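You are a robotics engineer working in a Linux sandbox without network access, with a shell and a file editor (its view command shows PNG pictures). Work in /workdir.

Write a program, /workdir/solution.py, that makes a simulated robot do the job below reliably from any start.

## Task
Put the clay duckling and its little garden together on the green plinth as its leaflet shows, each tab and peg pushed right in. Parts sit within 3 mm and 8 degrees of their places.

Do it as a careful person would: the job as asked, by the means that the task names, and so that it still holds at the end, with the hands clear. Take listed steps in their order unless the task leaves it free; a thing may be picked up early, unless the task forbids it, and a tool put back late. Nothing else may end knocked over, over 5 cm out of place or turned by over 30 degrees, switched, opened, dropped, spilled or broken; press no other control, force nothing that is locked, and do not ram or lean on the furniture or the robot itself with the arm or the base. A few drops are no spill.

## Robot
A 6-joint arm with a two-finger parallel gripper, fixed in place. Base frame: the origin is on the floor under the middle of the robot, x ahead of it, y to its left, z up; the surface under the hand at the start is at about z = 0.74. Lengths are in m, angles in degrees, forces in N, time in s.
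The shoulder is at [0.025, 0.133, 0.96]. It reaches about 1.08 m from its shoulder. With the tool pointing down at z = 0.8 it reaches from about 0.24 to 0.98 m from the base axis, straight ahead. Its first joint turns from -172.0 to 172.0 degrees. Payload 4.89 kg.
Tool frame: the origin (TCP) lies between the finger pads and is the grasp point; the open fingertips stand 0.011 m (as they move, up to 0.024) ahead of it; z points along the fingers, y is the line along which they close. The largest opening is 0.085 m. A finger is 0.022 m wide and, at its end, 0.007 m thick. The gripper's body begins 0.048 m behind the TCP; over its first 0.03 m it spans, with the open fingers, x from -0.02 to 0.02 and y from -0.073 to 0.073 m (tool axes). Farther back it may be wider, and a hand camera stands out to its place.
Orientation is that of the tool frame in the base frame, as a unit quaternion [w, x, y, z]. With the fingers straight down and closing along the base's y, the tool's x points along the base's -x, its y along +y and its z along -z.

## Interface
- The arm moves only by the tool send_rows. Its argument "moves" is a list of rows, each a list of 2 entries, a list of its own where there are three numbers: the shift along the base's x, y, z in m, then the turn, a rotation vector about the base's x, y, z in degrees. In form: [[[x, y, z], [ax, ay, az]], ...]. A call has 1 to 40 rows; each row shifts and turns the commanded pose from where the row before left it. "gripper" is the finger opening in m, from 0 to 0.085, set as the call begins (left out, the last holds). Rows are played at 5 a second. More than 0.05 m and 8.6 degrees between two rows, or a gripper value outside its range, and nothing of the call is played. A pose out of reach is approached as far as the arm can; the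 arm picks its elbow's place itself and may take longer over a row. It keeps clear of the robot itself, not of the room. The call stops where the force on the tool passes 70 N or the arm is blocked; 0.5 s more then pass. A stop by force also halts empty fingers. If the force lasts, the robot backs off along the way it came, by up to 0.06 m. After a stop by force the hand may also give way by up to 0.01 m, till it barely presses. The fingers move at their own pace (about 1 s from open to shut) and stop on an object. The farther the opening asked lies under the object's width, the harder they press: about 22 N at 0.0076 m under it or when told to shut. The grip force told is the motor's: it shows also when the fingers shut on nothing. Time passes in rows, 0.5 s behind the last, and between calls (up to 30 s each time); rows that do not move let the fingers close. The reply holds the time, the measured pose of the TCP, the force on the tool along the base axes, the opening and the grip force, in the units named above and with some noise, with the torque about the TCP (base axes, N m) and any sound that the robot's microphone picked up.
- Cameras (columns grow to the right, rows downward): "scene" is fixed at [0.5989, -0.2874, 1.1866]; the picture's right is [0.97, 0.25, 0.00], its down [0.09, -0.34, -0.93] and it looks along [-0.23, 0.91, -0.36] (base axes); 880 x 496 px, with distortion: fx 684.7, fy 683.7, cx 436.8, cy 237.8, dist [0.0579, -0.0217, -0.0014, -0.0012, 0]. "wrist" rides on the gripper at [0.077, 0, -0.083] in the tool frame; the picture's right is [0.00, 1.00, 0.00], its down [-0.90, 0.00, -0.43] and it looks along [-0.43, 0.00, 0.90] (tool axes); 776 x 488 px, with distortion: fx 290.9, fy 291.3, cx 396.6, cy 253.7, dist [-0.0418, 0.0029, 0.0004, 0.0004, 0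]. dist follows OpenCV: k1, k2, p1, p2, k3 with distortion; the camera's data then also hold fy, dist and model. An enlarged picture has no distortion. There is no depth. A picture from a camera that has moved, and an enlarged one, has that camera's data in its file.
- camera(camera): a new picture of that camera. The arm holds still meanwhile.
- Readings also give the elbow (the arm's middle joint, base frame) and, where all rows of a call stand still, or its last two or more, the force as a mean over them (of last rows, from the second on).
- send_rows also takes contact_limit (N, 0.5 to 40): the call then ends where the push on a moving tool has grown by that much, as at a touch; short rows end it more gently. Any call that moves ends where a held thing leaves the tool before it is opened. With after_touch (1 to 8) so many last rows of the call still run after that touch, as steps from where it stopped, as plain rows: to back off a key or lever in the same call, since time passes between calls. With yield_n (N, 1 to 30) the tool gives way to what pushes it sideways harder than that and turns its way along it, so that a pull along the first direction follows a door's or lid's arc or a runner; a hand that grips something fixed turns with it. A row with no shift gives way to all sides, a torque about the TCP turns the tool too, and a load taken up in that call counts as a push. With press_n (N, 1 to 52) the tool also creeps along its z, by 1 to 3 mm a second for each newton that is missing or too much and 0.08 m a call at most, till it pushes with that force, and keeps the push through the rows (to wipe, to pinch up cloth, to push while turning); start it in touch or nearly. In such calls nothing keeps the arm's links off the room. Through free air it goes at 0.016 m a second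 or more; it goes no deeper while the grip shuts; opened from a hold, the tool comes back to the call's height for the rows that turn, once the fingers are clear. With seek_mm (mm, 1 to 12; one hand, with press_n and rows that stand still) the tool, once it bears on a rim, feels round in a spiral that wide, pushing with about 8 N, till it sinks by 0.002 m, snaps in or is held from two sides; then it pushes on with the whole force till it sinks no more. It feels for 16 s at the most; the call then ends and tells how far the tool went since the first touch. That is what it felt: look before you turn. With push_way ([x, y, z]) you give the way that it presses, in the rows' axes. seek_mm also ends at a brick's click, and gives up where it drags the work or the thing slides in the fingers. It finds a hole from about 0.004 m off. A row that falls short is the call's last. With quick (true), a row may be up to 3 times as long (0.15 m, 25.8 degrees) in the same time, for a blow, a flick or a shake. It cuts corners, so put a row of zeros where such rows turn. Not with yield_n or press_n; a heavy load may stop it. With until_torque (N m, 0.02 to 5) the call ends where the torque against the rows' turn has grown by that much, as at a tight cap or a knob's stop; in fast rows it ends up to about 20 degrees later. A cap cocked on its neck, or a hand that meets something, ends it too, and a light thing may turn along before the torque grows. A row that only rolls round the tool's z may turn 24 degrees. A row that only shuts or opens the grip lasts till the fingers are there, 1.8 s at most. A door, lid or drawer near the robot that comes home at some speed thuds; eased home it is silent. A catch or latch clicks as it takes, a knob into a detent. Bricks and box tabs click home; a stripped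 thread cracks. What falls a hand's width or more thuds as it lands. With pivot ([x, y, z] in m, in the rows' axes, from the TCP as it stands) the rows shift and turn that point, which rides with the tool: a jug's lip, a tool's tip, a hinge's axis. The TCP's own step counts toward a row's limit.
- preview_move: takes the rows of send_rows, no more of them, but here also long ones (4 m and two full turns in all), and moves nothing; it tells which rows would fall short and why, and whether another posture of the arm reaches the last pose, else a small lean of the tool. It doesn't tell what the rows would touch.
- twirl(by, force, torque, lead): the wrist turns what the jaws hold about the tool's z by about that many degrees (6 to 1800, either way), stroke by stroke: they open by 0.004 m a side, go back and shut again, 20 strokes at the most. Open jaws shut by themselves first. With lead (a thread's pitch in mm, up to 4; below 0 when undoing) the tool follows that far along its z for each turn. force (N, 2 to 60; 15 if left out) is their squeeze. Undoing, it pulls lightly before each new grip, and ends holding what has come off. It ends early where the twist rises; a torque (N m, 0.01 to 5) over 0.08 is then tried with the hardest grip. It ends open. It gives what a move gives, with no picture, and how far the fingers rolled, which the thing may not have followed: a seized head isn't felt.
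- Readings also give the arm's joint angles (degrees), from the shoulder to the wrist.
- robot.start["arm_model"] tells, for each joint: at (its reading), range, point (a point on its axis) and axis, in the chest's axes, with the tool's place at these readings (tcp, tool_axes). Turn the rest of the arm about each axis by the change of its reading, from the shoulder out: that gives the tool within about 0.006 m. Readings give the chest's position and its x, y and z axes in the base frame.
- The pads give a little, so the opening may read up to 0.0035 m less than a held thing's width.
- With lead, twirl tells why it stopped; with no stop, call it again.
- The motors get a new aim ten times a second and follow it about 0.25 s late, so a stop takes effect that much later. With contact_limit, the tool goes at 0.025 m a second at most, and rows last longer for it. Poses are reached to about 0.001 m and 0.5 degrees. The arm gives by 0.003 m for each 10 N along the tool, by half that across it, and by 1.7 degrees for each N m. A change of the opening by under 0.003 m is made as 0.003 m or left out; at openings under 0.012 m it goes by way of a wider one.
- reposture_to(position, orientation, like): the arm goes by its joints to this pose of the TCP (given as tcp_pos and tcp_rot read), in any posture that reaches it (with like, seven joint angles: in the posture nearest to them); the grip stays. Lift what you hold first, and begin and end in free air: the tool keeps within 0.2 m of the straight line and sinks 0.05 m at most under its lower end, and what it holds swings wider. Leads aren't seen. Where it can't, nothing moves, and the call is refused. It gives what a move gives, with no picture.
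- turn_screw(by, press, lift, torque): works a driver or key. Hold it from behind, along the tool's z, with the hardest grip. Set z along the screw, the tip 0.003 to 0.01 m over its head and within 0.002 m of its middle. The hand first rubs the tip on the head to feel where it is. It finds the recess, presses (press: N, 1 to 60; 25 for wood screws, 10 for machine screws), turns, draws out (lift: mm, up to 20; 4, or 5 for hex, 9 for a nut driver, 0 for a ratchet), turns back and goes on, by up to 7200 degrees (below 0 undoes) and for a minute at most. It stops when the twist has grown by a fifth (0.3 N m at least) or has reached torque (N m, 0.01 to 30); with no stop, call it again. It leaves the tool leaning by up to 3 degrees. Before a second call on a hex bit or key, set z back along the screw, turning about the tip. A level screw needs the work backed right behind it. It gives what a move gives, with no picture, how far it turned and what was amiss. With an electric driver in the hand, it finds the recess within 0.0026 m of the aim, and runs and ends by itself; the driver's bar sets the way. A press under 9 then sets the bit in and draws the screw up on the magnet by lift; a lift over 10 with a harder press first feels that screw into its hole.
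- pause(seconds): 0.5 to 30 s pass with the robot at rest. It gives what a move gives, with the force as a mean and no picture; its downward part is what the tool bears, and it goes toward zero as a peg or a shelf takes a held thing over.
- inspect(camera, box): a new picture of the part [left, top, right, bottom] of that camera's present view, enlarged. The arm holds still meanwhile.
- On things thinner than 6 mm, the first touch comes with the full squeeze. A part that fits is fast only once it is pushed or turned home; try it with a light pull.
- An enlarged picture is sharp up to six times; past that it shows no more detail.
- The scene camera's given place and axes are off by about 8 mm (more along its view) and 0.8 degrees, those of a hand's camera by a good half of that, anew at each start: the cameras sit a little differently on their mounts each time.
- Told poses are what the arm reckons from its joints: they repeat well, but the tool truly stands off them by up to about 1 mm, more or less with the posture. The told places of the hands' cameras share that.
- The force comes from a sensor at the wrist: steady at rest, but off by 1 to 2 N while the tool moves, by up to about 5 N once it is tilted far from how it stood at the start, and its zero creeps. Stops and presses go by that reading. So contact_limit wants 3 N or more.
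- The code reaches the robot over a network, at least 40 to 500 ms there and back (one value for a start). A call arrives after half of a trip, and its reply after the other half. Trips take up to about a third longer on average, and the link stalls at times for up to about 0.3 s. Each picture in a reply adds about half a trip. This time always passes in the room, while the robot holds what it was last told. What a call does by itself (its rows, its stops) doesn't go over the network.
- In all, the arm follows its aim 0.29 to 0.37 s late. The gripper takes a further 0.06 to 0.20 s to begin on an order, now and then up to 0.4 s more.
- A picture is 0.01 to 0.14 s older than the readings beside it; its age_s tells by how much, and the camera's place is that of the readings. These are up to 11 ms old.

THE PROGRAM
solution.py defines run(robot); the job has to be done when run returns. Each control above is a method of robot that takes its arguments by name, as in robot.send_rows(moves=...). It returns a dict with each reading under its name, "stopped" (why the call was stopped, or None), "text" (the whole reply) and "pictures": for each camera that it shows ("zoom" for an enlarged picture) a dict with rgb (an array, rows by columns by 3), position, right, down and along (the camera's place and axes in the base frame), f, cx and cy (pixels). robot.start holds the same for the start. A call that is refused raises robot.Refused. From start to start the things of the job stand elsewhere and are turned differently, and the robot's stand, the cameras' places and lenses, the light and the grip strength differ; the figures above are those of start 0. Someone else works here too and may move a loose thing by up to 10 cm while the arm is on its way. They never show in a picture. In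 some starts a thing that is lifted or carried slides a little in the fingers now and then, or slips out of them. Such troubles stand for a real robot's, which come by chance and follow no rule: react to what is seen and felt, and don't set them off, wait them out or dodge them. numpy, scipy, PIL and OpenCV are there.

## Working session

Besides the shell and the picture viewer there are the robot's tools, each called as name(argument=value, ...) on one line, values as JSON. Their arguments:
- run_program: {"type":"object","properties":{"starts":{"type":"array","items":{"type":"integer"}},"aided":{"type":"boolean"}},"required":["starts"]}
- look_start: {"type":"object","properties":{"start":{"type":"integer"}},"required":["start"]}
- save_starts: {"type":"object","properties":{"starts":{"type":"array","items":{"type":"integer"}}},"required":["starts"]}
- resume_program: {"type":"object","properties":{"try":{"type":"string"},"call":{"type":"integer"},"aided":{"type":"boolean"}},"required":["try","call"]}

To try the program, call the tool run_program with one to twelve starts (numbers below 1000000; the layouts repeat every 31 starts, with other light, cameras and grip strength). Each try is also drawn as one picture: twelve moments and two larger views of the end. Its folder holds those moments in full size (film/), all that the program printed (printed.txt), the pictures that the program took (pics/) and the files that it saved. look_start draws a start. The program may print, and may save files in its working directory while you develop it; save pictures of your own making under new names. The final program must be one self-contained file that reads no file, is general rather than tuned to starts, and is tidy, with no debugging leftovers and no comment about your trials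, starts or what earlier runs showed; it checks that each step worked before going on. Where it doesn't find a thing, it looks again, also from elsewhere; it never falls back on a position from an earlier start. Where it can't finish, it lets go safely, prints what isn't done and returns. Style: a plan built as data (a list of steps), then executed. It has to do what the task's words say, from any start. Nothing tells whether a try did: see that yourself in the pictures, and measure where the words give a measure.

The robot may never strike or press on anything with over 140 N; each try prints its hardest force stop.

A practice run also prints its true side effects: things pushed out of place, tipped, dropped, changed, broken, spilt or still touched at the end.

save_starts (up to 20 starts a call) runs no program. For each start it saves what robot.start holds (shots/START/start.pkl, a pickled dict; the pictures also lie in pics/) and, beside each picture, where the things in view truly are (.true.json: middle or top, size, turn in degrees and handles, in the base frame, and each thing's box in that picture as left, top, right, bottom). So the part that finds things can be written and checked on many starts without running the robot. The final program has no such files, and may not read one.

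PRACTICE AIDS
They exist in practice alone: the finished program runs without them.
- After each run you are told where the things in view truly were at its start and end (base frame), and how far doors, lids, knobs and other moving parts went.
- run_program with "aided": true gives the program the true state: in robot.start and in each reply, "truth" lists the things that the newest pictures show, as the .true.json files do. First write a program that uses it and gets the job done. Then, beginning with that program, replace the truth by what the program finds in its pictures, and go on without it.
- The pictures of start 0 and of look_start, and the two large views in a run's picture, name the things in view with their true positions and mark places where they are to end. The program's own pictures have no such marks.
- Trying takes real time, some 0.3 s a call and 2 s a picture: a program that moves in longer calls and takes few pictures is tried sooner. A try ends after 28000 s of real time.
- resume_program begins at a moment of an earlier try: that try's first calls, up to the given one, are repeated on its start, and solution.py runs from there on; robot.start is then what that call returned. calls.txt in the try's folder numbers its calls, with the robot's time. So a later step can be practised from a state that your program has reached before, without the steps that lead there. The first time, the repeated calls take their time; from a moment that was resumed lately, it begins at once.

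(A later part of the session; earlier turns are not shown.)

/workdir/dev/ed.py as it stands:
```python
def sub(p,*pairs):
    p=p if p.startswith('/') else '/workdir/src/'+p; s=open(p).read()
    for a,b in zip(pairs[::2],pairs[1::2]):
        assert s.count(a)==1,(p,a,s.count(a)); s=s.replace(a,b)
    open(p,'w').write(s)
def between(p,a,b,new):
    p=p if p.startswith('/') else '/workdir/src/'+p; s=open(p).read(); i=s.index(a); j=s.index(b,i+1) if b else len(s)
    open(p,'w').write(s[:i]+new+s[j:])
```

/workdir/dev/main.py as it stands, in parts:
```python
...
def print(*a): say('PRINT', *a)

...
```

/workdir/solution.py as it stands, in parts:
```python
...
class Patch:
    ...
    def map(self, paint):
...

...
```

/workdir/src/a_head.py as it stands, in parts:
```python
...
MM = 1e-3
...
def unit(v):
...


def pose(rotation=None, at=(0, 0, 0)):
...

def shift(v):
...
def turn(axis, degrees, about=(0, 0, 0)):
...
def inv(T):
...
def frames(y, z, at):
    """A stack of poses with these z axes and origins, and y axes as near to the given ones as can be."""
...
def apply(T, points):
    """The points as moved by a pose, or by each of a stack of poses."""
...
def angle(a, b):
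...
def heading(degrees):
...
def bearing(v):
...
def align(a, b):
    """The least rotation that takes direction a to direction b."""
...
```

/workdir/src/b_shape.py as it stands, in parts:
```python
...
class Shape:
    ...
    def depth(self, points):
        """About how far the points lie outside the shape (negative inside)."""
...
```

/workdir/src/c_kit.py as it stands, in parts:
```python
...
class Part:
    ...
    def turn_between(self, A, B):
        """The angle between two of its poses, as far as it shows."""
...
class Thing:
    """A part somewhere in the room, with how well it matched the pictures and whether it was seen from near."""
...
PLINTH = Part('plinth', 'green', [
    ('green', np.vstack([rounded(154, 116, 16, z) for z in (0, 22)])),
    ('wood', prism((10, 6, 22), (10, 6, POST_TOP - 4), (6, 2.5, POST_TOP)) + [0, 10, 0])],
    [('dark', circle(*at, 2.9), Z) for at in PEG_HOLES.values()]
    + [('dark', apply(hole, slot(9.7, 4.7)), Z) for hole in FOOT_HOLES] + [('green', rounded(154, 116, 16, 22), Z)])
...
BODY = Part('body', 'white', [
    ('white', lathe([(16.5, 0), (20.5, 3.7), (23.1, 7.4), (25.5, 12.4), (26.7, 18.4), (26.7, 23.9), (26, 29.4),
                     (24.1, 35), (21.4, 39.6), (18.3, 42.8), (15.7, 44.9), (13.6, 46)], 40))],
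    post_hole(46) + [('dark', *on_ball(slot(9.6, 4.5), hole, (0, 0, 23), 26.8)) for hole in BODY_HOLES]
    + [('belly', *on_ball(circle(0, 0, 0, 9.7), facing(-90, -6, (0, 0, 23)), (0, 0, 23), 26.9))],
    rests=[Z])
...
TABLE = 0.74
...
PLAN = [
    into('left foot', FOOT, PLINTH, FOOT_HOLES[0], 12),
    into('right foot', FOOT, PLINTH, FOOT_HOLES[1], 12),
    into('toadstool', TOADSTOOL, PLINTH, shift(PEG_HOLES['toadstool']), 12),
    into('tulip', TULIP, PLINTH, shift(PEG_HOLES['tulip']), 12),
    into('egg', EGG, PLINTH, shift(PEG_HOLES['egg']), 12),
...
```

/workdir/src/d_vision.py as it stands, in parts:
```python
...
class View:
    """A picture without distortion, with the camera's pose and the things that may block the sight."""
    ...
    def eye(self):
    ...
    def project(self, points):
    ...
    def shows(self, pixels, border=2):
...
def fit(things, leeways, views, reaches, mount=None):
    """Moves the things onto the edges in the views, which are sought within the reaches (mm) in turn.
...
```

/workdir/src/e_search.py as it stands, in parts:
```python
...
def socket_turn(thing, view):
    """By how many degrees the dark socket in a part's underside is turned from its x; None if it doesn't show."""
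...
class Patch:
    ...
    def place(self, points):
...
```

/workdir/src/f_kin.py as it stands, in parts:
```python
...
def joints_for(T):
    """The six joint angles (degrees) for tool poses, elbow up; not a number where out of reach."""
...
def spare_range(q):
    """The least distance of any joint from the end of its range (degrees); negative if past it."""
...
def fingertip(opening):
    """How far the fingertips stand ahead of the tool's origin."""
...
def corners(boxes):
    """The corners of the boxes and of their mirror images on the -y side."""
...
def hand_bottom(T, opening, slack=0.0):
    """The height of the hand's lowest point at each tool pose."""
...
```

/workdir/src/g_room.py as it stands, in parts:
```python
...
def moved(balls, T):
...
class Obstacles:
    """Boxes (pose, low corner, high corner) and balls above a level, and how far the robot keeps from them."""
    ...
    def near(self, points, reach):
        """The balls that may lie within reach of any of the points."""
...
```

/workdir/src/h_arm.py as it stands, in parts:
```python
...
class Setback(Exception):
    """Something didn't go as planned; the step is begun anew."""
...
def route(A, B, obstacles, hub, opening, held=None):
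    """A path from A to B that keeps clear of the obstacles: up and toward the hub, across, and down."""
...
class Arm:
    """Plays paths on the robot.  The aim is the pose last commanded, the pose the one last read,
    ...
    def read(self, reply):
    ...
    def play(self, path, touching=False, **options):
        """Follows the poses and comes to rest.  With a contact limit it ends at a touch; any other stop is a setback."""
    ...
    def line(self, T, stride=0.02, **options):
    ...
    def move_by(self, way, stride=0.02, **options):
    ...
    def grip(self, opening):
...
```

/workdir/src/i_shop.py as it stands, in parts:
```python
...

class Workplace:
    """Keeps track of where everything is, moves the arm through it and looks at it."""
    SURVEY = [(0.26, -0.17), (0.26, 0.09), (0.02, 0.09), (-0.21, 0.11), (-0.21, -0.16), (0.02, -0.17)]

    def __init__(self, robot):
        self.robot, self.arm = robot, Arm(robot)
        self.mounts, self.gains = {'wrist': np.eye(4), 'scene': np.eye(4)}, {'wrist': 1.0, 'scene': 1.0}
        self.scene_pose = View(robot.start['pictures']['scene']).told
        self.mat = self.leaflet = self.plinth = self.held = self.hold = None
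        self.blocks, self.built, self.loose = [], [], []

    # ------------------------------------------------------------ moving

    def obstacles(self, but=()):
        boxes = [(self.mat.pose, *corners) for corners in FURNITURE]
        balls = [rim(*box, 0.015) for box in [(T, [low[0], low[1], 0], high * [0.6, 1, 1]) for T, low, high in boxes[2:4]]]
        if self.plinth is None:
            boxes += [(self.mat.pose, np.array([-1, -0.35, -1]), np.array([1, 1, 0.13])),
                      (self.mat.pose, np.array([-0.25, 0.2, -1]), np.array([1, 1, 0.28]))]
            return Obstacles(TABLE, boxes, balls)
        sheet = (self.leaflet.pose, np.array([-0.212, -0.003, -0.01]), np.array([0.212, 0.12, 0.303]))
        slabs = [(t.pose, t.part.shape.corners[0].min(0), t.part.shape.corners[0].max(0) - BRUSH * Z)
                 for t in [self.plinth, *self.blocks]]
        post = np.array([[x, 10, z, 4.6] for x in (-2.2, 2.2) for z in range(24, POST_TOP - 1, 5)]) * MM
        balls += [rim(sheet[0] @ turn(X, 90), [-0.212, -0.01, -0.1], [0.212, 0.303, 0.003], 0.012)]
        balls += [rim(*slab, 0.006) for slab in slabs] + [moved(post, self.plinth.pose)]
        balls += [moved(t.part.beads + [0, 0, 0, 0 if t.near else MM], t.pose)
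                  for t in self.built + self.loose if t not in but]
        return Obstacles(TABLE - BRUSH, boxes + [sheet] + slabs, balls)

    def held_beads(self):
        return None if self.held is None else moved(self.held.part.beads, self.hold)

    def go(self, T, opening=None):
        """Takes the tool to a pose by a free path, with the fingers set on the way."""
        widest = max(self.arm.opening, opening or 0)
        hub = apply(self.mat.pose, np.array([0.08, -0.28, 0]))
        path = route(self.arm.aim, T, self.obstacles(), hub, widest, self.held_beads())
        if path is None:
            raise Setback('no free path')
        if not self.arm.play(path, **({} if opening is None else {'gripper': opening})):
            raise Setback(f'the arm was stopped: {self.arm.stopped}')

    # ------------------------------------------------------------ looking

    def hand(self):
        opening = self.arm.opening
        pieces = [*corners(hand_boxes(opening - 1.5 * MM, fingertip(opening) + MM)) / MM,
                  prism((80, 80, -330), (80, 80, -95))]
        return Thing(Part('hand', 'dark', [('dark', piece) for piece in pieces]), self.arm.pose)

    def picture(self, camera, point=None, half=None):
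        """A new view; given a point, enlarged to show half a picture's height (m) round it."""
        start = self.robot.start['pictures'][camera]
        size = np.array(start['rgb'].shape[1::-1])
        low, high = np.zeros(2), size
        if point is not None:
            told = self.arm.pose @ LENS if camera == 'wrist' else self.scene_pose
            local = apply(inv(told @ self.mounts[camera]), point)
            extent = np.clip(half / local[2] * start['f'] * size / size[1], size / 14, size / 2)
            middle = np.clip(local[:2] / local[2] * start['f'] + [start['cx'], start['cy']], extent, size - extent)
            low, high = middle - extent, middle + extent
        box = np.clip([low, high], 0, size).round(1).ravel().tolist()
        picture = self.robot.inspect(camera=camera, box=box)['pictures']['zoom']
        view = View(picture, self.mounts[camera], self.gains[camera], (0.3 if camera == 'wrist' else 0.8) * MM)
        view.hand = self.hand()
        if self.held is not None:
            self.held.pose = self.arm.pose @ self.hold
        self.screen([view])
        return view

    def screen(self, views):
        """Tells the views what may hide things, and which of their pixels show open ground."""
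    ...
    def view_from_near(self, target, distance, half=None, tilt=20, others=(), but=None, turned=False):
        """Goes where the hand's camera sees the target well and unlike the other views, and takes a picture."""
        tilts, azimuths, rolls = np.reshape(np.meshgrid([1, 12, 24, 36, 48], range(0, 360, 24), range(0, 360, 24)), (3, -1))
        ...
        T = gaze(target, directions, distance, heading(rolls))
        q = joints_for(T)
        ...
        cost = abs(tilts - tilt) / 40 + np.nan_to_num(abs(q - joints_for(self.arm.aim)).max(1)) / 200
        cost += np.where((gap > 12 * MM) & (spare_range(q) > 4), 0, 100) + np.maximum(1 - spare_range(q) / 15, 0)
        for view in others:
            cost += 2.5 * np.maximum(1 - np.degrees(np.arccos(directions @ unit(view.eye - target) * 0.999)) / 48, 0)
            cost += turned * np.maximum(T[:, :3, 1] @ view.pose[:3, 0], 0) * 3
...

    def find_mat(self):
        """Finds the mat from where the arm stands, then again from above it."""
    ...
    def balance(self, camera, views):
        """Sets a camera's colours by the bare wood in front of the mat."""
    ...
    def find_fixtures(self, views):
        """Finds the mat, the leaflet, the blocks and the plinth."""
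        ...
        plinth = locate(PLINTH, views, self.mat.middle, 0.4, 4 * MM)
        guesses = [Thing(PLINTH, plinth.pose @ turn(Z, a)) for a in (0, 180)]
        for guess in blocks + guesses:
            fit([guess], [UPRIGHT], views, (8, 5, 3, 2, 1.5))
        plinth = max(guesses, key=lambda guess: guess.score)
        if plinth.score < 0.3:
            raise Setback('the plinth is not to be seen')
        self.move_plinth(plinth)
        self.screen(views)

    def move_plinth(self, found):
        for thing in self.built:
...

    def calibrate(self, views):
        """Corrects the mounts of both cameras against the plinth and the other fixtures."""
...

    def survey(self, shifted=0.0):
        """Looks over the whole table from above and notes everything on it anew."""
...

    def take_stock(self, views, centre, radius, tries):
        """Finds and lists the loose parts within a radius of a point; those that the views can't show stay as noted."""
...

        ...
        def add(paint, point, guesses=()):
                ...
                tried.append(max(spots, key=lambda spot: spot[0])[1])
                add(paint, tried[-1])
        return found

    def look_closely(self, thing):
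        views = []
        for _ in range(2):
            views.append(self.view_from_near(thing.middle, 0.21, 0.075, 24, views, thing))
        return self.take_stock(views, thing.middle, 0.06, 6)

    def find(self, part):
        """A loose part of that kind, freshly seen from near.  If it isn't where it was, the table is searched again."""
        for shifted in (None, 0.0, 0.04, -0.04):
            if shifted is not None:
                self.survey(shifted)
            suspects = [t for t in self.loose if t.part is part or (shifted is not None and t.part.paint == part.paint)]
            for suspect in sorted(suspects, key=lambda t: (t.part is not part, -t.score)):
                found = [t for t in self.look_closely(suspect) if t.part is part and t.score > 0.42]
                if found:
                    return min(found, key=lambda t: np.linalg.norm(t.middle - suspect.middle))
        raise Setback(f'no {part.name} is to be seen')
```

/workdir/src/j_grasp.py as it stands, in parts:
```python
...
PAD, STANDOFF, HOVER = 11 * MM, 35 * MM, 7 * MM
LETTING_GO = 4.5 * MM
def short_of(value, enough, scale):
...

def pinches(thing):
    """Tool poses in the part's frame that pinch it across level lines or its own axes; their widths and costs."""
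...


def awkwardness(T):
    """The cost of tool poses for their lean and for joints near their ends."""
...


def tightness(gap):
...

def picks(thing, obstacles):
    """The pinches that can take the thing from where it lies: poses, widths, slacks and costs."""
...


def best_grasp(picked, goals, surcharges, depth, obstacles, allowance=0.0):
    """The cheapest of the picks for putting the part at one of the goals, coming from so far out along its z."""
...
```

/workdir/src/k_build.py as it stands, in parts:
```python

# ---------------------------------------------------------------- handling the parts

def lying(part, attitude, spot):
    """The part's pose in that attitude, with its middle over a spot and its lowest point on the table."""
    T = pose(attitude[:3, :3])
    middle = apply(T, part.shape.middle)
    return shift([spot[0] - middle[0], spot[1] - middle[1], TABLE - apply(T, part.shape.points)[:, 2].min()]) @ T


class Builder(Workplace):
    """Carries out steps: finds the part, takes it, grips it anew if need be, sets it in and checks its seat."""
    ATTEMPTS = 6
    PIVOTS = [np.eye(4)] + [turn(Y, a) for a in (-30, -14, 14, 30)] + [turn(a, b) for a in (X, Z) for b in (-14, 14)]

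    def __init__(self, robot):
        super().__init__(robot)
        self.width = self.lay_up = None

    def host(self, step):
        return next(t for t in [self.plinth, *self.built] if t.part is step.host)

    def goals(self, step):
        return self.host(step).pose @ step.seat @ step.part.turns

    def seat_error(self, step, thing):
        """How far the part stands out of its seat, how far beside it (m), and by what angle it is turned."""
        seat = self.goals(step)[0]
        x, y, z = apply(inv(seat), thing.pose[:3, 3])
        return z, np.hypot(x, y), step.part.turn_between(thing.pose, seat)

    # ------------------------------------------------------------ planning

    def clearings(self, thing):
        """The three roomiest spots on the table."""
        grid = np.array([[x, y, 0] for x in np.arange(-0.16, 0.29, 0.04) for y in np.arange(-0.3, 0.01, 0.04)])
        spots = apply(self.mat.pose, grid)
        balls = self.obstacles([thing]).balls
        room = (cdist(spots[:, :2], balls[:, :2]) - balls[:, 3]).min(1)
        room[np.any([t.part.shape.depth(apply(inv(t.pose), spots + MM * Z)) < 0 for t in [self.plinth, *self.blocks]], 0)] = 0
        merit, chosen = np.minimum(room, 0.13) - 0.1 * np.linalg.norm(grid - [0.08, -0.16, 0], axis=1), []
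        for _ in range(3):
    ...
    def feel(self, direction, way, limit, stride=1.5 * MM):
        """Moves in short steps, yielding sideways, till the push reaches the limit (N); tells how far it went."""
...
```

```bash
cd /workdir && cat > /tmp/e2.py <<'E'
exec(open('/workdir/dev/ed.py').read())
between('i_shop.py','class Workplace:','    # ------------------------------------------------------------ moving',
'''class Workplace:
    """Keeps track of where everything is, moves the arm through it and looks at it.

    The hold is the held part's pose in the tool frame; done has the part of each finished step by the step's name.
    The more setbacks there have been in a step, the more the places to look from are varied.
    """
    SURVEY = [(0.26, -0.17), (0.26, 0.09), (0.02, 0.09), (-0.21, 0.11), (-0.21, -0.16), (0.02, -0.17)]
    HUB = np.array([0.08, -0.28, 0])

    def __init__(self, robot):
        self.robot, self.arm = robot, Arm(robot)
        self.mounts, self.gains = {'wrist': np.eye(4), 'scene': np.eye(4)}, {'wrist': 1.0, 'scene': 1.0}
        self.scene_pose = View(robot.start['pictures']['scene']).told
        self.mat = self.leaflet = self.plinth = self.held = self.hold = None
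        self.blocks, self.loose, self.done = [], [], {}
        self.calibrated, self.outdated, self.setbacks = False, True, 0
        self.chance = np.random.default_rng(0)

    @property
    def built(self):
        return list(self.done.values())

    def carried(self):
        """The held part, where it is now."""
        self.held.pose = self.arm.pose @ self.hold
        return self.held

''')
between('i_shop.py','    def go(self','    # ------------------------------------------------------------ looking',
'''    def go(self, T, opening=None):
        """Takes the tool to a pose by a free path, with the fingers set on the way."""
        widest = max(self.arm.opening, opening or 0)
        path = route(self.arm.aim, T, self.obstacles(), apply(self.mat.pose, self.HUB), widest, self.held_beads())
        if path is None:
            raise Setback('there is no free path')
        self.arm.play(path, **({} if opening is None else {'gripper': opening}))

''')
sub('i_shop.py',
"""            self.held.pose = self.arm.pose @ self.hold
        self.screen([view])""","""            self.carried()
        self.screen([view])""",
"""+ np.maximum(1 - spare_range(q) / 15, 0)
""","""+ np.maximum(1 - spare_range(q) / 15, 0)
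        cost += self.chance.random(len(T)) * min(self.setbacks, 5) * 0.4
""",
"""        guesses = [Thing(PLINTH, plinth.pose @ turn(Z, a)) for a in (0, 180)]
""","""        guesses = [Thing(PLINTH, plinth.pose @ turn(Z, a)) for a in (0, 180)]
        if BODY.name in self.done:
            guesses = [min(guesses, key=lambda guess: turn_between(guess.pose, self.plinth.pose))]
        for view in views:
            view.screens = [view.hand, self.leaflet]
""",
"""        self.move_plinth(plinth)
        self.screen(views)
""","""        self.plinth = self.plinth or plinth
        self.move(self.plinth, plinth.pose)
        self.screen(views)
""")
between('i_shop.py','    def move_plinth','    def calibrate',
'''    def move(self, fixture, T):
        """Notes a new pose of a block, or of the plinth with all that is built on it."""
        change = T @ inv(fixture.pose)
        for thing in [fixture, *self.built] if fixture is self.plinth else [fixture]:
            thing.pose = change @ thing.pose

    def follow(self, fixture, views):
        """Brings the pose of the plinth or a block up to date; tells whether the views show it near where it was."""
        noted, trials = fixture.pose, []
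        starts = [(0 * X, (1.5, 0.05, 1), ())] + [(way, (6, 0.05, 4), (8, 6)) for way in (X, -X, Y, -Y)]
        for way, leeway, farther in starts:
            fixture.pose = noted @ shift(6 * MM * way)
            fit([fixture], [leeway], views, (*farther, 4, 3, 2, 1.2, 0.8))
            trials.append((fixture.score * (0.9 if farther else 1), fixture.pose))
            if trials[0][0] > 0.7:
                break
        fixture.pose, (fixture.score, found) = noted, max(trials, key=lambda trial: trial[0])
        if fixture.score > 0.5:
            self.move(fixture, found)
        return fixture.score > 0.5

''')
between('i_shop.py','    def survey(','    def take_stock',
'''    def survey(self):
        """Looks over the whole table from above and notes everything on it anew."""
        if not self.calibrated:
            self.find_mat()
        places = np.pad(self.SURVEY + self.chance.uniform(-0.015, 0.015, (6, 2)) * min(self.setbacks, 4), ((0, 0), (0, 1)))
        views = [self.view_from_near(place, 0.36, tilt=0) for place in apply(self.mat.pose, places)]
        self.loose = []
        if not self.calibrated:
            self.balance('wrist', views)
        self.find_fixtures(views)
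        if not self.calibrated:
            self.take_stock(views, self.mat.middle, 1.0, 2)
            self.calibrate(views)
            self.calibrated, self.loose = True, []
        self.take_stock(views, self.mat.middle, 1.0, 4)
        self.outdated = False

''')
between('i_shop.py','''                add(paint, tried[-1])
''',None,
'''                add(paint, tried[-1])
            due = sum(step.part.paint == paint and step.name not in self.done for step in PLAN)
            surplus = sorted((t for t in self.loose if t.part.paint == paint), key=lambda t: -t.score)[due:]
            self.loose = [t for t in self.loose if t not in surplus or t.score > 0.45]
        return [t for t in found if t in self.loose]

    def examine(self, thing):
        """Two near views of a thing from different sides, with the fixtures in them brought up to date."""
        views = []
        for _ in range(2):
            views.append(self.view_from_near(thing.middle, 0.21, 0.075, 24, views, thing))
        for fixture in [self.plinth, *self.blocks]:
            if fixture.part.shape.depth(apply(inv(fixture.pose), thing.middle[None]))[0] < 0.05:
                self.follow(fixture, views)
        return views

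    def find(self, part, point):
        """The loose part of that kind nearest to a point, freshly seen from near."""
        suspects = [t for t in self.loose if t.part is part or (self.setbacks and t.part.paint == part.paint)]
        for suspect in sorted(suspects, key=lambda t: (t.part is not part, np.linalg.norm(t.middle - point))):
            found = self.take_stock(self.examine(suspect), suspect.middle, 0.06, 6)
            found = [t for t in found if t.part is part and t.score > 0.42]
            if found:
                return min(found, key=lambda t: np.linalg.norm(t.middle - suspect.middle))
        self.outdated = True
        raise Setback(f'no {part.name} is to be seen')
''')
between('j_grasp.py','def pinches(','def awkwardness',
'''def pinches(thing, points, rough=False):
    """Tool poses in the part's frame that pinch these points across level lines or its own axis; widths and costs.

    A rough pinch closes over the part's middle, however askew the points are that it meets.
    """
    ring, down = heading(np.arange(0, 360, 7.5)), -thing.pose[2, :3]
    axes = ring if abs(down[2]) > 0.996 else np.vstack([ring, ring @ thing.pose[:3, :3]])
    reach = axes @ points.T
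    weights = [np.exp((side - side.max(1)[:, None]) / (0.3 * MM)) for side in (-reach, reach)]
    contacts = np.stack([w @ points / w.sum(1)[:, None] for w in weights], 1)
    skew = np.degrees(np.arccos(np.clip((unit(contacts[:, 1] - contacts[:, 0]) * axes).sum(1), -1, 1)))
    wobble = (skew / 25) ** 2 if rough else np.where(skew < 20, (skew / 12) ** 2 + (skew / 13) ** 4, np.inf)
    if rough:
        middle = thing.part.shape.middle
        contacts = middle + ((contacts - middle) * axes[:, None]).sum(2, keepdims=True) * axes[:, None]
    usable = np.flatnonzero((wobble < np.inf) & (abs(axes @ down) < 0.6))
    k, lean, across, deep = map(np.ravel, np.meshgrid(usable, np.radians(np.arange(-67.5, 68, 7.5)),
                                                      np.array([-7.6, -6.4, -4, 0, 4, 6.4, 7.6]) * MM,
                                                      np.array([1.6, 2.4, 3.2, 4.3, 6, 10]) * MM))
    y, width, middle = axes[k], np.ptp(reach, axis=1)[k], contacts[k].mean(1)
    level = unit(np.cross(y, down))
    z = np.cos(lean)[:, None] * np.cross(level, y) + np.sin(lean)[:, None] * level
    x, half = np.cross(y, z), contacts[k, 1] - middle
    ahead = deep + abs((half * z).sum(1))
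    margins = np.array([deep, PAD - abs(across) - abs((half * x).sum(1))])
    cost = short_of(margins, 6 * MM, 1.8 * MM).sum(0) + wobble[k] + 10 * abs(across)
    firm = (margins[1] > 2 * MM) & (margins.sum(0) > 6 * MM)
    origins = middle + z * (ahead - fingertip(width))[:, None] - x * across[:, None]
    return frames(y[firm], z[firm], origins[firm]), width[firm], cost[firm]


def makeshifts(thing):
    """Pinches that only serve to move the part: by its stem, or anyhow over its middle."""
    kinds = [pinches(thing, stem) for stem in thing.part.stems] + [pinches(thing, thing.part.shape.points, True)]
    G, width, cost = map(np.concatenate, zip(*kinds))
    return G, width, cost + 5


def misgivings(G, part, spurned):
    """The cost of pinches for being like those that went wrong before."""
    cost = np.zeros(len(G))
    for old in spurned:
        unlike = np.inf
        for S in part.turns @ old:
            turned = 2 - abs(G[:, :3, 1] @ S[:3, 1]) - G[:, :3, 2] @ S[:3, 2]
            unlike = np.minimum(unlike, turned / 0.2 + ((G[:, :3, 3] - S[:3, 3]) ** 2).sum(1) / (12 * MM) ** 2)
        cost += 3 * np.exp(-unlike)
    return cost


''')
between('j_grasp.py','def picks(','def best_grasp',
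'''def picks(thing, pinched, obstacles, spurned=()):
    """Those of the pinches that can take the thing from where it lies: poses, widths, slacks and costs."""
    G, width, cost = pinched
    T = thing.pose @ G
    rows = np.flatnonzero(hand_bottom(T, width) > obstacles.level)
    G, T, width = G[rows], T[rows], width[rows]
    cost = cost[rows] + np.maximum(awkwardness(T), awkwardness(T @ shift(-STANDOFF * Z)))
    tight = np.full((2, len(T)), np.inf)
    slacks = np.array([4.5, 9]) * MM
    own = Obstacles(0, [], [moved(np.pad(thing.part.spots[0][:150], ((0, 0), (0, 1))), thing.pose)])
    rows = np.flatnonzero(cost < np.inf)
    for k, slack in enumerate(slacks):
        tight[k, rows] = tightness(obstacles.gap(T[rows], width[rows], slack, STANDOFF)) + 0.7 * (k == 0)
        rows = rows[tight[k, rows] < np.inf]
    cost = cost + tight.min(0) + misgivings(G, thing.part, spurned)
    rows = np.flatnonzero(cost < np.inf)
    rows = rows[own.gap(T[rows], width[rows], 0, STANDOFF) > -0.8 * MM]
    return G[rows], width[rows], slacks[tight.argmin(0)[rows]], cost[rows]


''')
open('/workdir/src/k_build.py','w').write('''

# ---------------------------------------------------------------- handling the parts

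def lying(part, attitude, spot):
    """The part's pose in that attitude, with its middle over a spot and its lowest point on the table."""
    T = pose(attitude[:3, :3])
    middle = apply(T, part.shape.middle)
    return shift([spot[0] - middle[0], spot[1] - middle[1], TABLE - apply(T, part.shape.points)[:, 2].min()]) @ T


class Handler(Workplace):
    """Chooses grips, takes parts, sees how they sit in the fingers and lays them down.

    The retreat is the pose to draw back to if something goes wrong in a narrow place.
    """
    PIVOTS = [np.eye(4)] + [turn(Y, a) for a in (-30, -14, 14, 30)] + [turn(a, b) for a in (X, Z) for b in (-14, 14)]
    EMPTY = 2.5 * MM

    def __init__(self, robot):
        super().__init__(robot)
        self.grasp = self.width = self.lay_up = self.retreat = None
        self.spurned, self.clearness = [], 0

    def host(self, step):
        return next(t for t in [self.plinth, *self.built] if t.part is step.host)

    def goals(self, step):
        return self.host(step).pose @ step.seat @ step.part.turns

    # ------------------------------------------------------------ planning

    def clearings(self, thing):
        """The three roomiest spots on the table."""
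        grid = np.array([[x, y, 0] for x in np.arange(-0.16, 0.29, 0.04) for y in np.arange(-0.26, 0.01, 0.04)])
        spots = apply(self.mat.pose, grid)
        balls = self.obstacles([thing]).balls
        room = (cdist(spots[:, :2], balls[:, :2]) - balls[:, 3]).min(1)
        room[np.any([t.part.shape.depth(apply(inv(t.pose), spots + MM * Z)) < 0 for t in [self.plinth, *self.blocks]], 0)] = 0
        merit, chosen = np.minimum(room, 0.13) - 0.1 * np.linalg.norm(grid - [0.08, -0.16, 0], axis=1), []
        for _ in range(3):
            chosen.append(spots[merit.argmax()])
            merit[np.linalg.norm(spots - chosen[-1], axis=1) < 0.06] -= 0.03
        return chosen

    def onward_costs(self, step, laid, obstacles):
        """For poses of the step's part on the table that differ only in place and heading: the cost of going on."""
        things = [Thing(step.part, T) for T in laid[:24:8]]
        picked = [picks(thing, pinches(thing, step.part.grip), obstacles) for thing in things]
        grasp = best_grasp([*map(np.concatenate, zip(*picked))], self.goals(step), 0, step.depth, obstacles)
        if grasp is None:
            return np.full(len(laid), 40.0)
        T = laid @ grasp.pose
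        gap = obstacles.gap(T, grasp.width, grasp.slack, STANDOFF)
        costs = awkwardness(T) + awkwardness(T @ shift(-STANDOFF * Z)) + tightness(gap)
        return np.minimum(grasp.cost + costs - min(costs.min(), 40), 40)

    def stages(self, thing, up, step=None):
        """Poses for laying down a part that lay with that side up, and what each costs with a view to the step."""
        part, obstacles, spots = thing.part, self.obstacles([thing]), self.clearings(thing)
        due = step is not None and part is step.part
        rests = [min(part.turns[:, :3, :3] @ rest, key=lambda r: angle(r, up)) for rest in part.rests]
        goals, costs = [], []
        for rest in [up] + [rest for rest in rests if due and angle(rest, up) > 8]:
            laid = np.array([lying(part, turn(Z, yaw) @ align(rest, Z), spot) for spot in spots for yaw in range(0, 360, 15)])
            onward = self.onward_costs(step, laid, obstacles) if due else np.zeros(len(laid))
            for short in [0] + [a for a in (15, 30, 45, 60) if a < angle(rest, up) - 30]:
                tipped = turn(np.cross(up, rest), short) if short else np.eye(4)
                poses = np.array([lying(part, T @ tipped, apply(T, part.shape.middle)) for T in laid])
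                for drop in (0, 3, 8):
                    goals.append(shift(drop * MM * Z) @ poses)
                    costs.append(onward + drop / 2 + short / 4 + 1.5 * (rest is not up))
        return np.concatenate(goals), np.concatenate(costs)

    def grasp_for(self, thing, step):
        """The best grip on a thing: for the step's seat, or for laying it where it is handier or out of the way."""
        obstacles, options = self.obstacles([thing]), []
        stages = cache(lambda: self.stages(thing, thing.pose[2, :3], step))

        def within(cost):
            return any(grasp and grasp.cost < cost for grasp in options)

        picked = picks(thing, pinches(thing, thing.part.grip), obstacles, self.spurned)
        if thing.part is step.part:
            options.append(best_grasp(picked, self.goals(step), 0, step.depth, obstacles))
        if len(picked[0]) and not within(3.5):
            options.append(best_grasp(picked, *stages(), 0, obstacles))
        if not within(11):
            picked = picks(thing, makeshifts(thing), obstacles, self.spurned)
            options.append(best_grasp(picked, *stages(), 0, obstacles))
        return min(filter(None, options), key=lambda grasp: grasp.cost, default=None)

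    def choose(self, wanted, step):
        """What to take and how: the wanted thing, or else a neighbour that leaves the fingers no room."""
        for thing in sorted(self.loose, key=lambda t: np.linalg.norm(t.middle - wanted.middle)):
            if np.linalg.norm(thing.middle - wanted.middle) < 0.08:
                grasp = self.grasp_for(thing, step)
                if grasp is not None:
                    return thing, grasp
        raise Setback(f'the {wanted.part.name} cannot be gripped')

    def as_held(self, goals, surcharges, depth):
        """The best of the goals for the part as it sits in the hand."""
        held = np.array([inv(self.hold)]), np.array([self.width]), np.zeros(1), np.zeros(1)
        return best_grasp(held, goals, surcharges, depth, self.obstacles(), allowance=MM)

    # ------------------------------------------------------------ taking and laying down

    def ground_under(self, thing):
        """The height of the flat top that the thing lies on."""
        tops = [t.pose[2, 3] + t.part.shape.corners[0][:, 2].max() for t in [self.plinth, *self.blocks]
                if t.part.shape.depth(apply(inv(t.pose), (thing.middle * [1, 1, 0] + (TABLE + 0.01) * Z)[None]))[0] < 0]
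        return max(tops, default=TABLE)

    def take(self, thing, grasp):
        """Grips the part where a last look shows it; the fingertips feel for the ground if they come near to it."""
        T, noted, name = thing.pose @ grasp.pose, thing.middle, thing.part.name
        self.grasp, self.lay_up, self.clearness = grasp, thing.pose[2, :3], thing.score
        self.go(T @ shift(-STANDOFF * Z), grasp.width + grasp.slack)
        fit([thing], [(1, 2, 3)], [self.picture('wrist', noted, 0.045)], (3, 2, 1.5, 1, 0.7))
        if thing.score < 0.4 * self.clearness or np.linalg.norm(thing.middle - noted) > 3 * MM:
            raise Setback(f'the {name} is not where it was')
        T = shift((thing.middle - noted) * [1, 1, 0]) @ T
        self.retreat, self.arm.tare = self.arm.aim, self.arm.force
        self.arm.line(T @ shift(-1.5 * MM * Z), 0.004, contact_limit=4)
        if np.linalg.norm((self.arm.pose - T)[:3, 3]) > 4 * MM:
            raise Setback(f'the fingers met something beside the {name}')
        self.arm.line(T, touching=True)
        spare = hand_bottom(T[None], np.array([grasp.width]), grasp.slack)[0] - self.ground_under(thing)
        if spare < 2 * MM:
            self.arm.feel(-Z, max(spare, 0) + 2.5 * MM, 1.2)
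            borne = (self.arm.force - self.arm.tare)[2]
            self.arm.move_by((max(spare, 0) + 0.3 * MM * borne) * Z, touching=True)
        self.arm.grip(0)
        if not self.EMPTY < self.arm.opening < grasp.width + 3 * MM:
            self.arm.grip(grasp.width + grasp.slack)
            raise Setback(f'the fingers missed the {name}')
        self.loose.remove(thing)
        self.held, self.hold = thing, inv(self.arm.pose) @ thing.pose
        self.width = np.clip(grasp.width, self.arm.opening, self.arm.opening + 2 * MM)

    def lift(self):
        """Lifts the held part clear and sees how it sits in the hand."""
        lifts = np.array([shift(0.03 * Z) @ self.arm.aim, self.arm.aim @ shift(-STANDOFF * Z)])
        gaps = self.obstacles().gap(lifts, self.width, held=self.held_beads())
        self.arm.line(lifts[np.minimum(gaps, 6 * MM).argmax()], 0.006)
        self.retreat = None
        if not self.see_hold():
            raise Setback(f'the {self.held.part.name} has turned in the fingers')

    def see_hold(self, views=None):
        """Finds the held part in the views, even if it has turned or slid a little; tells whether that worked."""
        views = views or [self.picture('wrist', self.carried().middle, 0.045)]
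        held, trials = self.held, []
        for pivot in self.PIVOTS:
            held.pose = self.arm.pose @ pivot @ self.hold
            fit([held], [(2, 10, 10)], views, (4, 3, 2, 1.5, 1, 0.7))
            trials.append((held.evidence * (1 if trials else 1.08), held.score, held.pose))
        _, held.score, held.pose = max(trials, key=lambda trial: trial[0])
        seen = held.score > min(0.45, 0.6 * self.clearness)
        if seen:
            self.note_hold()
        return seen

    def note_hold(self):
        """Takes over the pose in which the held part was seen; a turn that doesn't show stays as it was."""
        hold = inv(self.arm.pose) @ self.held.pose
        if self.held.part.blind:
            hold[:3, :3] = (align(self.hold[:3, 2], hold[:3, 2]) @ self.hold)[:3, :3]
        self.hold = hold
        self.carried()

    def read_socket(self):
        """Shows the held part's underside to the fixed camera and notes how the socket in it is turned."""
        camera = View(self.robot.start['pictures']['scene'], self.mounts['scene'])
        spots = apply(self.mat.pose, np.array([*itertools.product((-0.1, 0, 0.1, 0.2), (-0.25, -0.15), (0.09, 0.14, 0.2))]))
        spots = spots[camera.shows(camera.project(spots), 40)]
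        k, tilt, aside, spin = map(np.ravel, np.meshgrid(range(len(spots)), np.radians([55, 65, 75, 85]),
                                                         range(-30, 31, 15), np.radians(range(0, 360, 20))))
        sight = unit(camera.eye - spots[k])
        under = heading(bearing(sight.T) + aside) * np.sin(tilt)[:, None] - np.outer(np.cos(tilt), Z)
        T = frames(np.outer(np.cos(spin), Z) + np.sin(spin)[:, None] * np.cross(Z, under), -under, spots[k]) @ inv(self.hold)
        cost = 6 * (1 - (under * sight).sum(1)) + 3 * spots[k, 2] + np.linalg.norm(camera.eye - spots[k], axis=1)
        cost += awkwardness(T) + np.nan_to_num(abs(joints_for(T) - joints_for(self.arm.aim)).max(1)) / 200
        cost += self.chance.random(len(T)) * min(self.setbacks, 5) * 0.4
        cost[self.obstacles().gap(T, self.width, held=self.held_beads()) < 15 * MM] = np.inf
        if not np.isfinite(cost).any():
            raise Setback(f'there is no place to show the {self.held.part.name}')
        self.go(T[cost.argmin()])
        view = self.picture('scene', self.carried().middle, 0.04)
        fit([self.held], [(5, 2, 2)], [view], (7, 5, 3, 2, 1))
        yaw = socket_turn(self.held, view)
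        if yaw is None:
            raise Setback(f'the socket of the {self.held.part.name} is not to be seen')
        socket = inv(self.arm.pose @ self.hold) @ self.held.pose @ turn(Z, yaw)
        self.hold = self.hold @ turn(Z, bearing(socket[:3, 0]))

    def let_go(self):
        """Opens the fingers a little and draws them back; gives the part, which is loose again."""
        thing, self.held, self.retreat = self.carried(), None, None
        self.loose.append(thing)
        self.arm.grip(self.width + LETTING_GO)
        self.arm.line(self.arm.aim @ shift(-STANDOFF * Z), 0.008)
        return thing

    def lay_down(self, step=None):
        """Lays the held part on a free spot: as it suits the step best, or else just as it was taken."""
        grasp = step and self.as_held(*self.stages(self.held, self.lay_up, step), 0)
        stride = 0.004 if grasp else 0.002
        if not grasp:
            self.hold = inv(self.grasp.pose)
            grasp = self.as_held(*self.stages(self.held, self.lay_up), 0)
        if not grasp:
            raise Setback(f'there is no place to lay the {self.held.part.name}')
        T = grasp.goal @ grasp.pose
        self.go(shift(0.025 * Z) @ T)
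        self.retreat, self.arm.tare = self.arm.aim, self.arm.force
        self.arm.line(shift(3 * MM * Z) @ T, stride, contact_limit=3)
        self.arm.feel(-Z, (self.arm.pose - T)[2, 3] + 2.5 * MM, 1.0)
        self.let_go().near = False

    def regain(self, step=None):
        """Draws back from a narrow place and empties the hand; looks over the table if a part or the plinth is lost."""
        retreat, self.retreat = self.retreat, None
        if retreat is not None or self.held is not None:
            self.arm.line(self.arm.aim if retreat is None else retreat, 0.005)
        if self.held is not None and self.arm.opening < self.EMPTY:
            self.held, self.outdated = None, True
        if self.outdated:
            self.survey()
        if self.held is not None:
            self.lay_down(step if self.see_hold() else None)


# ---------------------------------------------------------------- building

class Builder(Handler):
    """Carries out steps: finds the part, takes it, grips it anew if need be, sets it in and checks its seat."""
    ATTEMPTS = 14
    FUMBLES = [np.eye(4), *[shift(way * MM) for way in (1.6 * Y, -1.6 * Y, 2 * X, -2 * X)], turn(Z, 7), turn(Z, -7)]
    ASKEW = 14

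    def seat_error(self, step, thing):
        """How far the part stands out of its seat, how far beside it (m), and by what angle it is turned."""
        seat = self.goals(step)[0]
        x, y, z = apply(inv(seat), thing.middle) - apply(min(step.part.turns, key=lambda S: turn_between(
            seat @ S, thing.pose)), step.part.shape.middle)
        return z, np.hypot(x, y), step.part.turn_between(thing.pose, seat)

    def seated(self, step, thing):
        out, beside, turned = self.seat_error(step, thing)
        return thing.score > 0.35 and abs(out) < 2.3 * MM and beside < 3 * MM and turned < self.ASKEW

    def sight(self, point):
        """Views of a point on the model from both cameras, with the plinth's pose brought up to date."""
        lower = 0.65 * point + 0.35 * apply(self.plinth.pose, 22 * MM * Z)
        views = [self.picture('wrist', point, 0.06), self.picture('scene', lower, 0.09)]
        if not self.follow(self.plinth, views):
            self.outdated = True
            raise Setback('the plinth is not where it was')
        return views

    def compare(self, step, thing, views):
        """Fits a part and its host together."""
        host = self.host(step)
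        fit([thing, host], [(1.5, 6, 6), (0.5, 0.05, 0.3) if host is self.plinth else (1, 0.5, 3)], views,
            (2, 1.5, 1, 0.7, 0.6))

    def sits(self, step, thing, views):
        """Whether the views, or else two more from near, show the part in its seat."""
        noted = inv(self.plinth.pose) @ thing.pose
        self.compare(step, thing, views)
        if not self.seated(step, thing):
            views = self.examine(thing)
            thing.pose = self.plinth.pose @ noted
            self.compare(step, thing, views)
        return self.seated(step, thing)

    def before_hole(self, step, distance, fumble=np.eye(4)):
        """The tool's pose that holds the part so far before its hole."""
        attitude = self.carried().pose
        goal = min(self.goals(step), key=lambda goal: turn_between(goal, attitude))
        if step.part.round:
            goal = pose((align(attitude[:3, 2], goal[:3, 2]) @ attitude)[:3, :3], goal[:3, 3])
        return goal @ fumble @ shift((step.depth + distance) * Z) @ inv(self.hold)

    def line_up(self, step, grasp):
        """Brings the held part before its hole, looking at both from above and twice from near."""
        approach = inv(self.plinth.pose) @ grasp.goal @ shift((step.depth + 0.022) * Z) @ grasp.pose
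        above = np.array([shift(height * Z) @ self.plinth.pose @ approach for height in (0.06, 0.03, 0)])
        self.go(above[np.minimum(self.obstacles().gap(above, self.width, held=self.held_beads()), 8 * MM).argmax()])
        self.sight(apply(grasp.goal, step.depth * Z))
        self.go(self.plinth.pose @ approach)
        self.retreat = self.arm.aim
        for distance in (5 * MM, 2 * MM):
            views = self.sight(self.carried().pose[:3, 3])
            if self.see_hold(views):
                self.compare(step, self.held, views)
                self.note_hold()
                if self.as_held(self.goals(step), 0, step.depth):
                    self.arm.line(self.before_hole(step, distance), 0.004, contact_limit=4)
                    continue
            raise Setback(f'the {step.part.name} has turned in the fingers')

    def way_in(self, step):
        """The direction of the step's hole, and how hard to push along it without shoving the plinth (N)."""
        inward = -self.goals(step)[0][:3, 2]
        return inward, 7 if inward[2] < -0.9 else 3.2

    def enter(self, step):
        """Feels the held part into the mouth of its hole; if it meets the rim, it is tried a little to each side."""
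        (inward, push), way = self.way_in(step), min(step.depth + 2 * MM, 9.5 * MM)
        self.arm.tare = self.arm.force
        for fumble in self.FUMBLES:
            if fumble is not self.FUMBLES[0]:
                self.arm.line(self.before_hole(step, 2 * MM, fumble))
            gone = self.arm.feel(inward, way, push)
            if gone > way - 2.2 * MM:
                return
            self.arm.move_by(-(gone + 2 * MM) * inward)
        raise Setback(f'the {step.part.name} does not go in')

    def press_home(self, step):
        def way_left():
            return self.seat_error(step, self.carried())[0]

        inward, push = self.way_in(step)
        if way_left() > 15 * MM:
            self.arm.move_by((way_left() - 4 * MM) * inward, 0.005, touching=True, contact_limit=push)
        self.arm.feel(inward, way_left() + 4 * MM, push)
        if way_left() > 3 * MM:
            raise Setback(f'the {step.part.name} does not go right in')

    def attempt(self, step):
        """Makes one move toward the step's end; gives the part once it sits."""
        wanted = self.find(step.part, self.goals(step)[0][:3, 3])
        if self.seated(step, wanted):
            return wanted
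        thing, grasp = self.choose(wanted, step)
        out, beside, turned = self.seat_error(step, thing)
        in_hole = thing is wanted and out < step.depth - 2 * MM and beside < 5 * MM
        self.take(thing, grasp)
        if not in_hole or turned > self.ASKEW:
            if in_hole:
                self.arm.feel(-self.way_in(step)[0], step.depth - out + 6 * MM, 12)
            self.lift()
            if thing.part is step.part and thing.part.blind:
                self.read_socket()
            grasp = thing.part is step.part and self.as_held(self.goals(step), 0, step.depth)
            if not grasp:
                return self.lay_down(step)
            self.line_up(step, grasp)
            self.enter(step)
        self.press_home(step)
        self.let_go()
        if not self.sits(step, thing, self.sight(thing.middle)):
            raise Setback(f'the {step.part.name} does not sit right')
        return thing

    def carry_out(self, step):
        """Tries a step till its part sits; tells whether it does."""
        self.setbacks, self.spurned = 0, []
        for _ in range(self.ATTEMPTS):
            try:
                self.regain(step)
                self.grasp = None
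                thing = self.attempt(step)
            except (Setback, self.robot.Refused) as setback:
                print(f'{step.name}: {setback}')
                self.setbacks += 1
                self.spurned += [self.grasp.pose] if self.grasp else []
                continue
            if thing is not None:
                self.loose.remove(thing)
                self.done[step.name] = thing
                return True
        return False

    def review(self):
        """Looks the model over from all sides; a part that has come loose counts as not set in."""
        views = []
        for _ in range(4):
            views.append(self.view_from_near(self.plinth.middle, 0.27, 0.1, 36, views, self.plinth))
        self.follow(self.plinth, views)
        for step in reversed(PLAN):
            threaded = step.depth > 20 * MM
            if not threaded and not self.sits(step, self.done[step.name], views):
                print(f'{step.name}: it has come loose')
                self.loose.append(self.done.pop(step.name))

    def withdraw(self):
        """Lays down what the hand holds and takes it up and away from the model."""
        self.outdated = False
        self.regain()
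        if self.mat is not None:
            self.view_from_near(apply(self.mat.pose, self.HUB), 0.36, tilt=0)

    def persist(self, action):
        """Does what isn't a step, with a few tries."""
        for _ in range(3):
            try:
                return action()
            except (Setback, self.robot.Refused) as setback:
                print(setback)
                self.setbacks += 1

    def open_steps(self):
        return [step for step in PLAN if step.name not in self.done]

    def build(self):
        """Carries out the open steps in their order; tells whether all worked."""
        return all(self.carry_out(step) for step in self.open_steps())


def run(robot):
    builder = Builder(robot)
    if builder.build():
        builder.persist(builder.review)
        builder.build()
    builder.persist(builder.withdraw)
    missing = [step.name for step in builder.open_steps()]
    print(f"Not done: {', '.join(missing)}." if missing else 'The duckling and its garden are built.')
''')
E
python3 /tmp/e2.py
```

```text
(no output)
```

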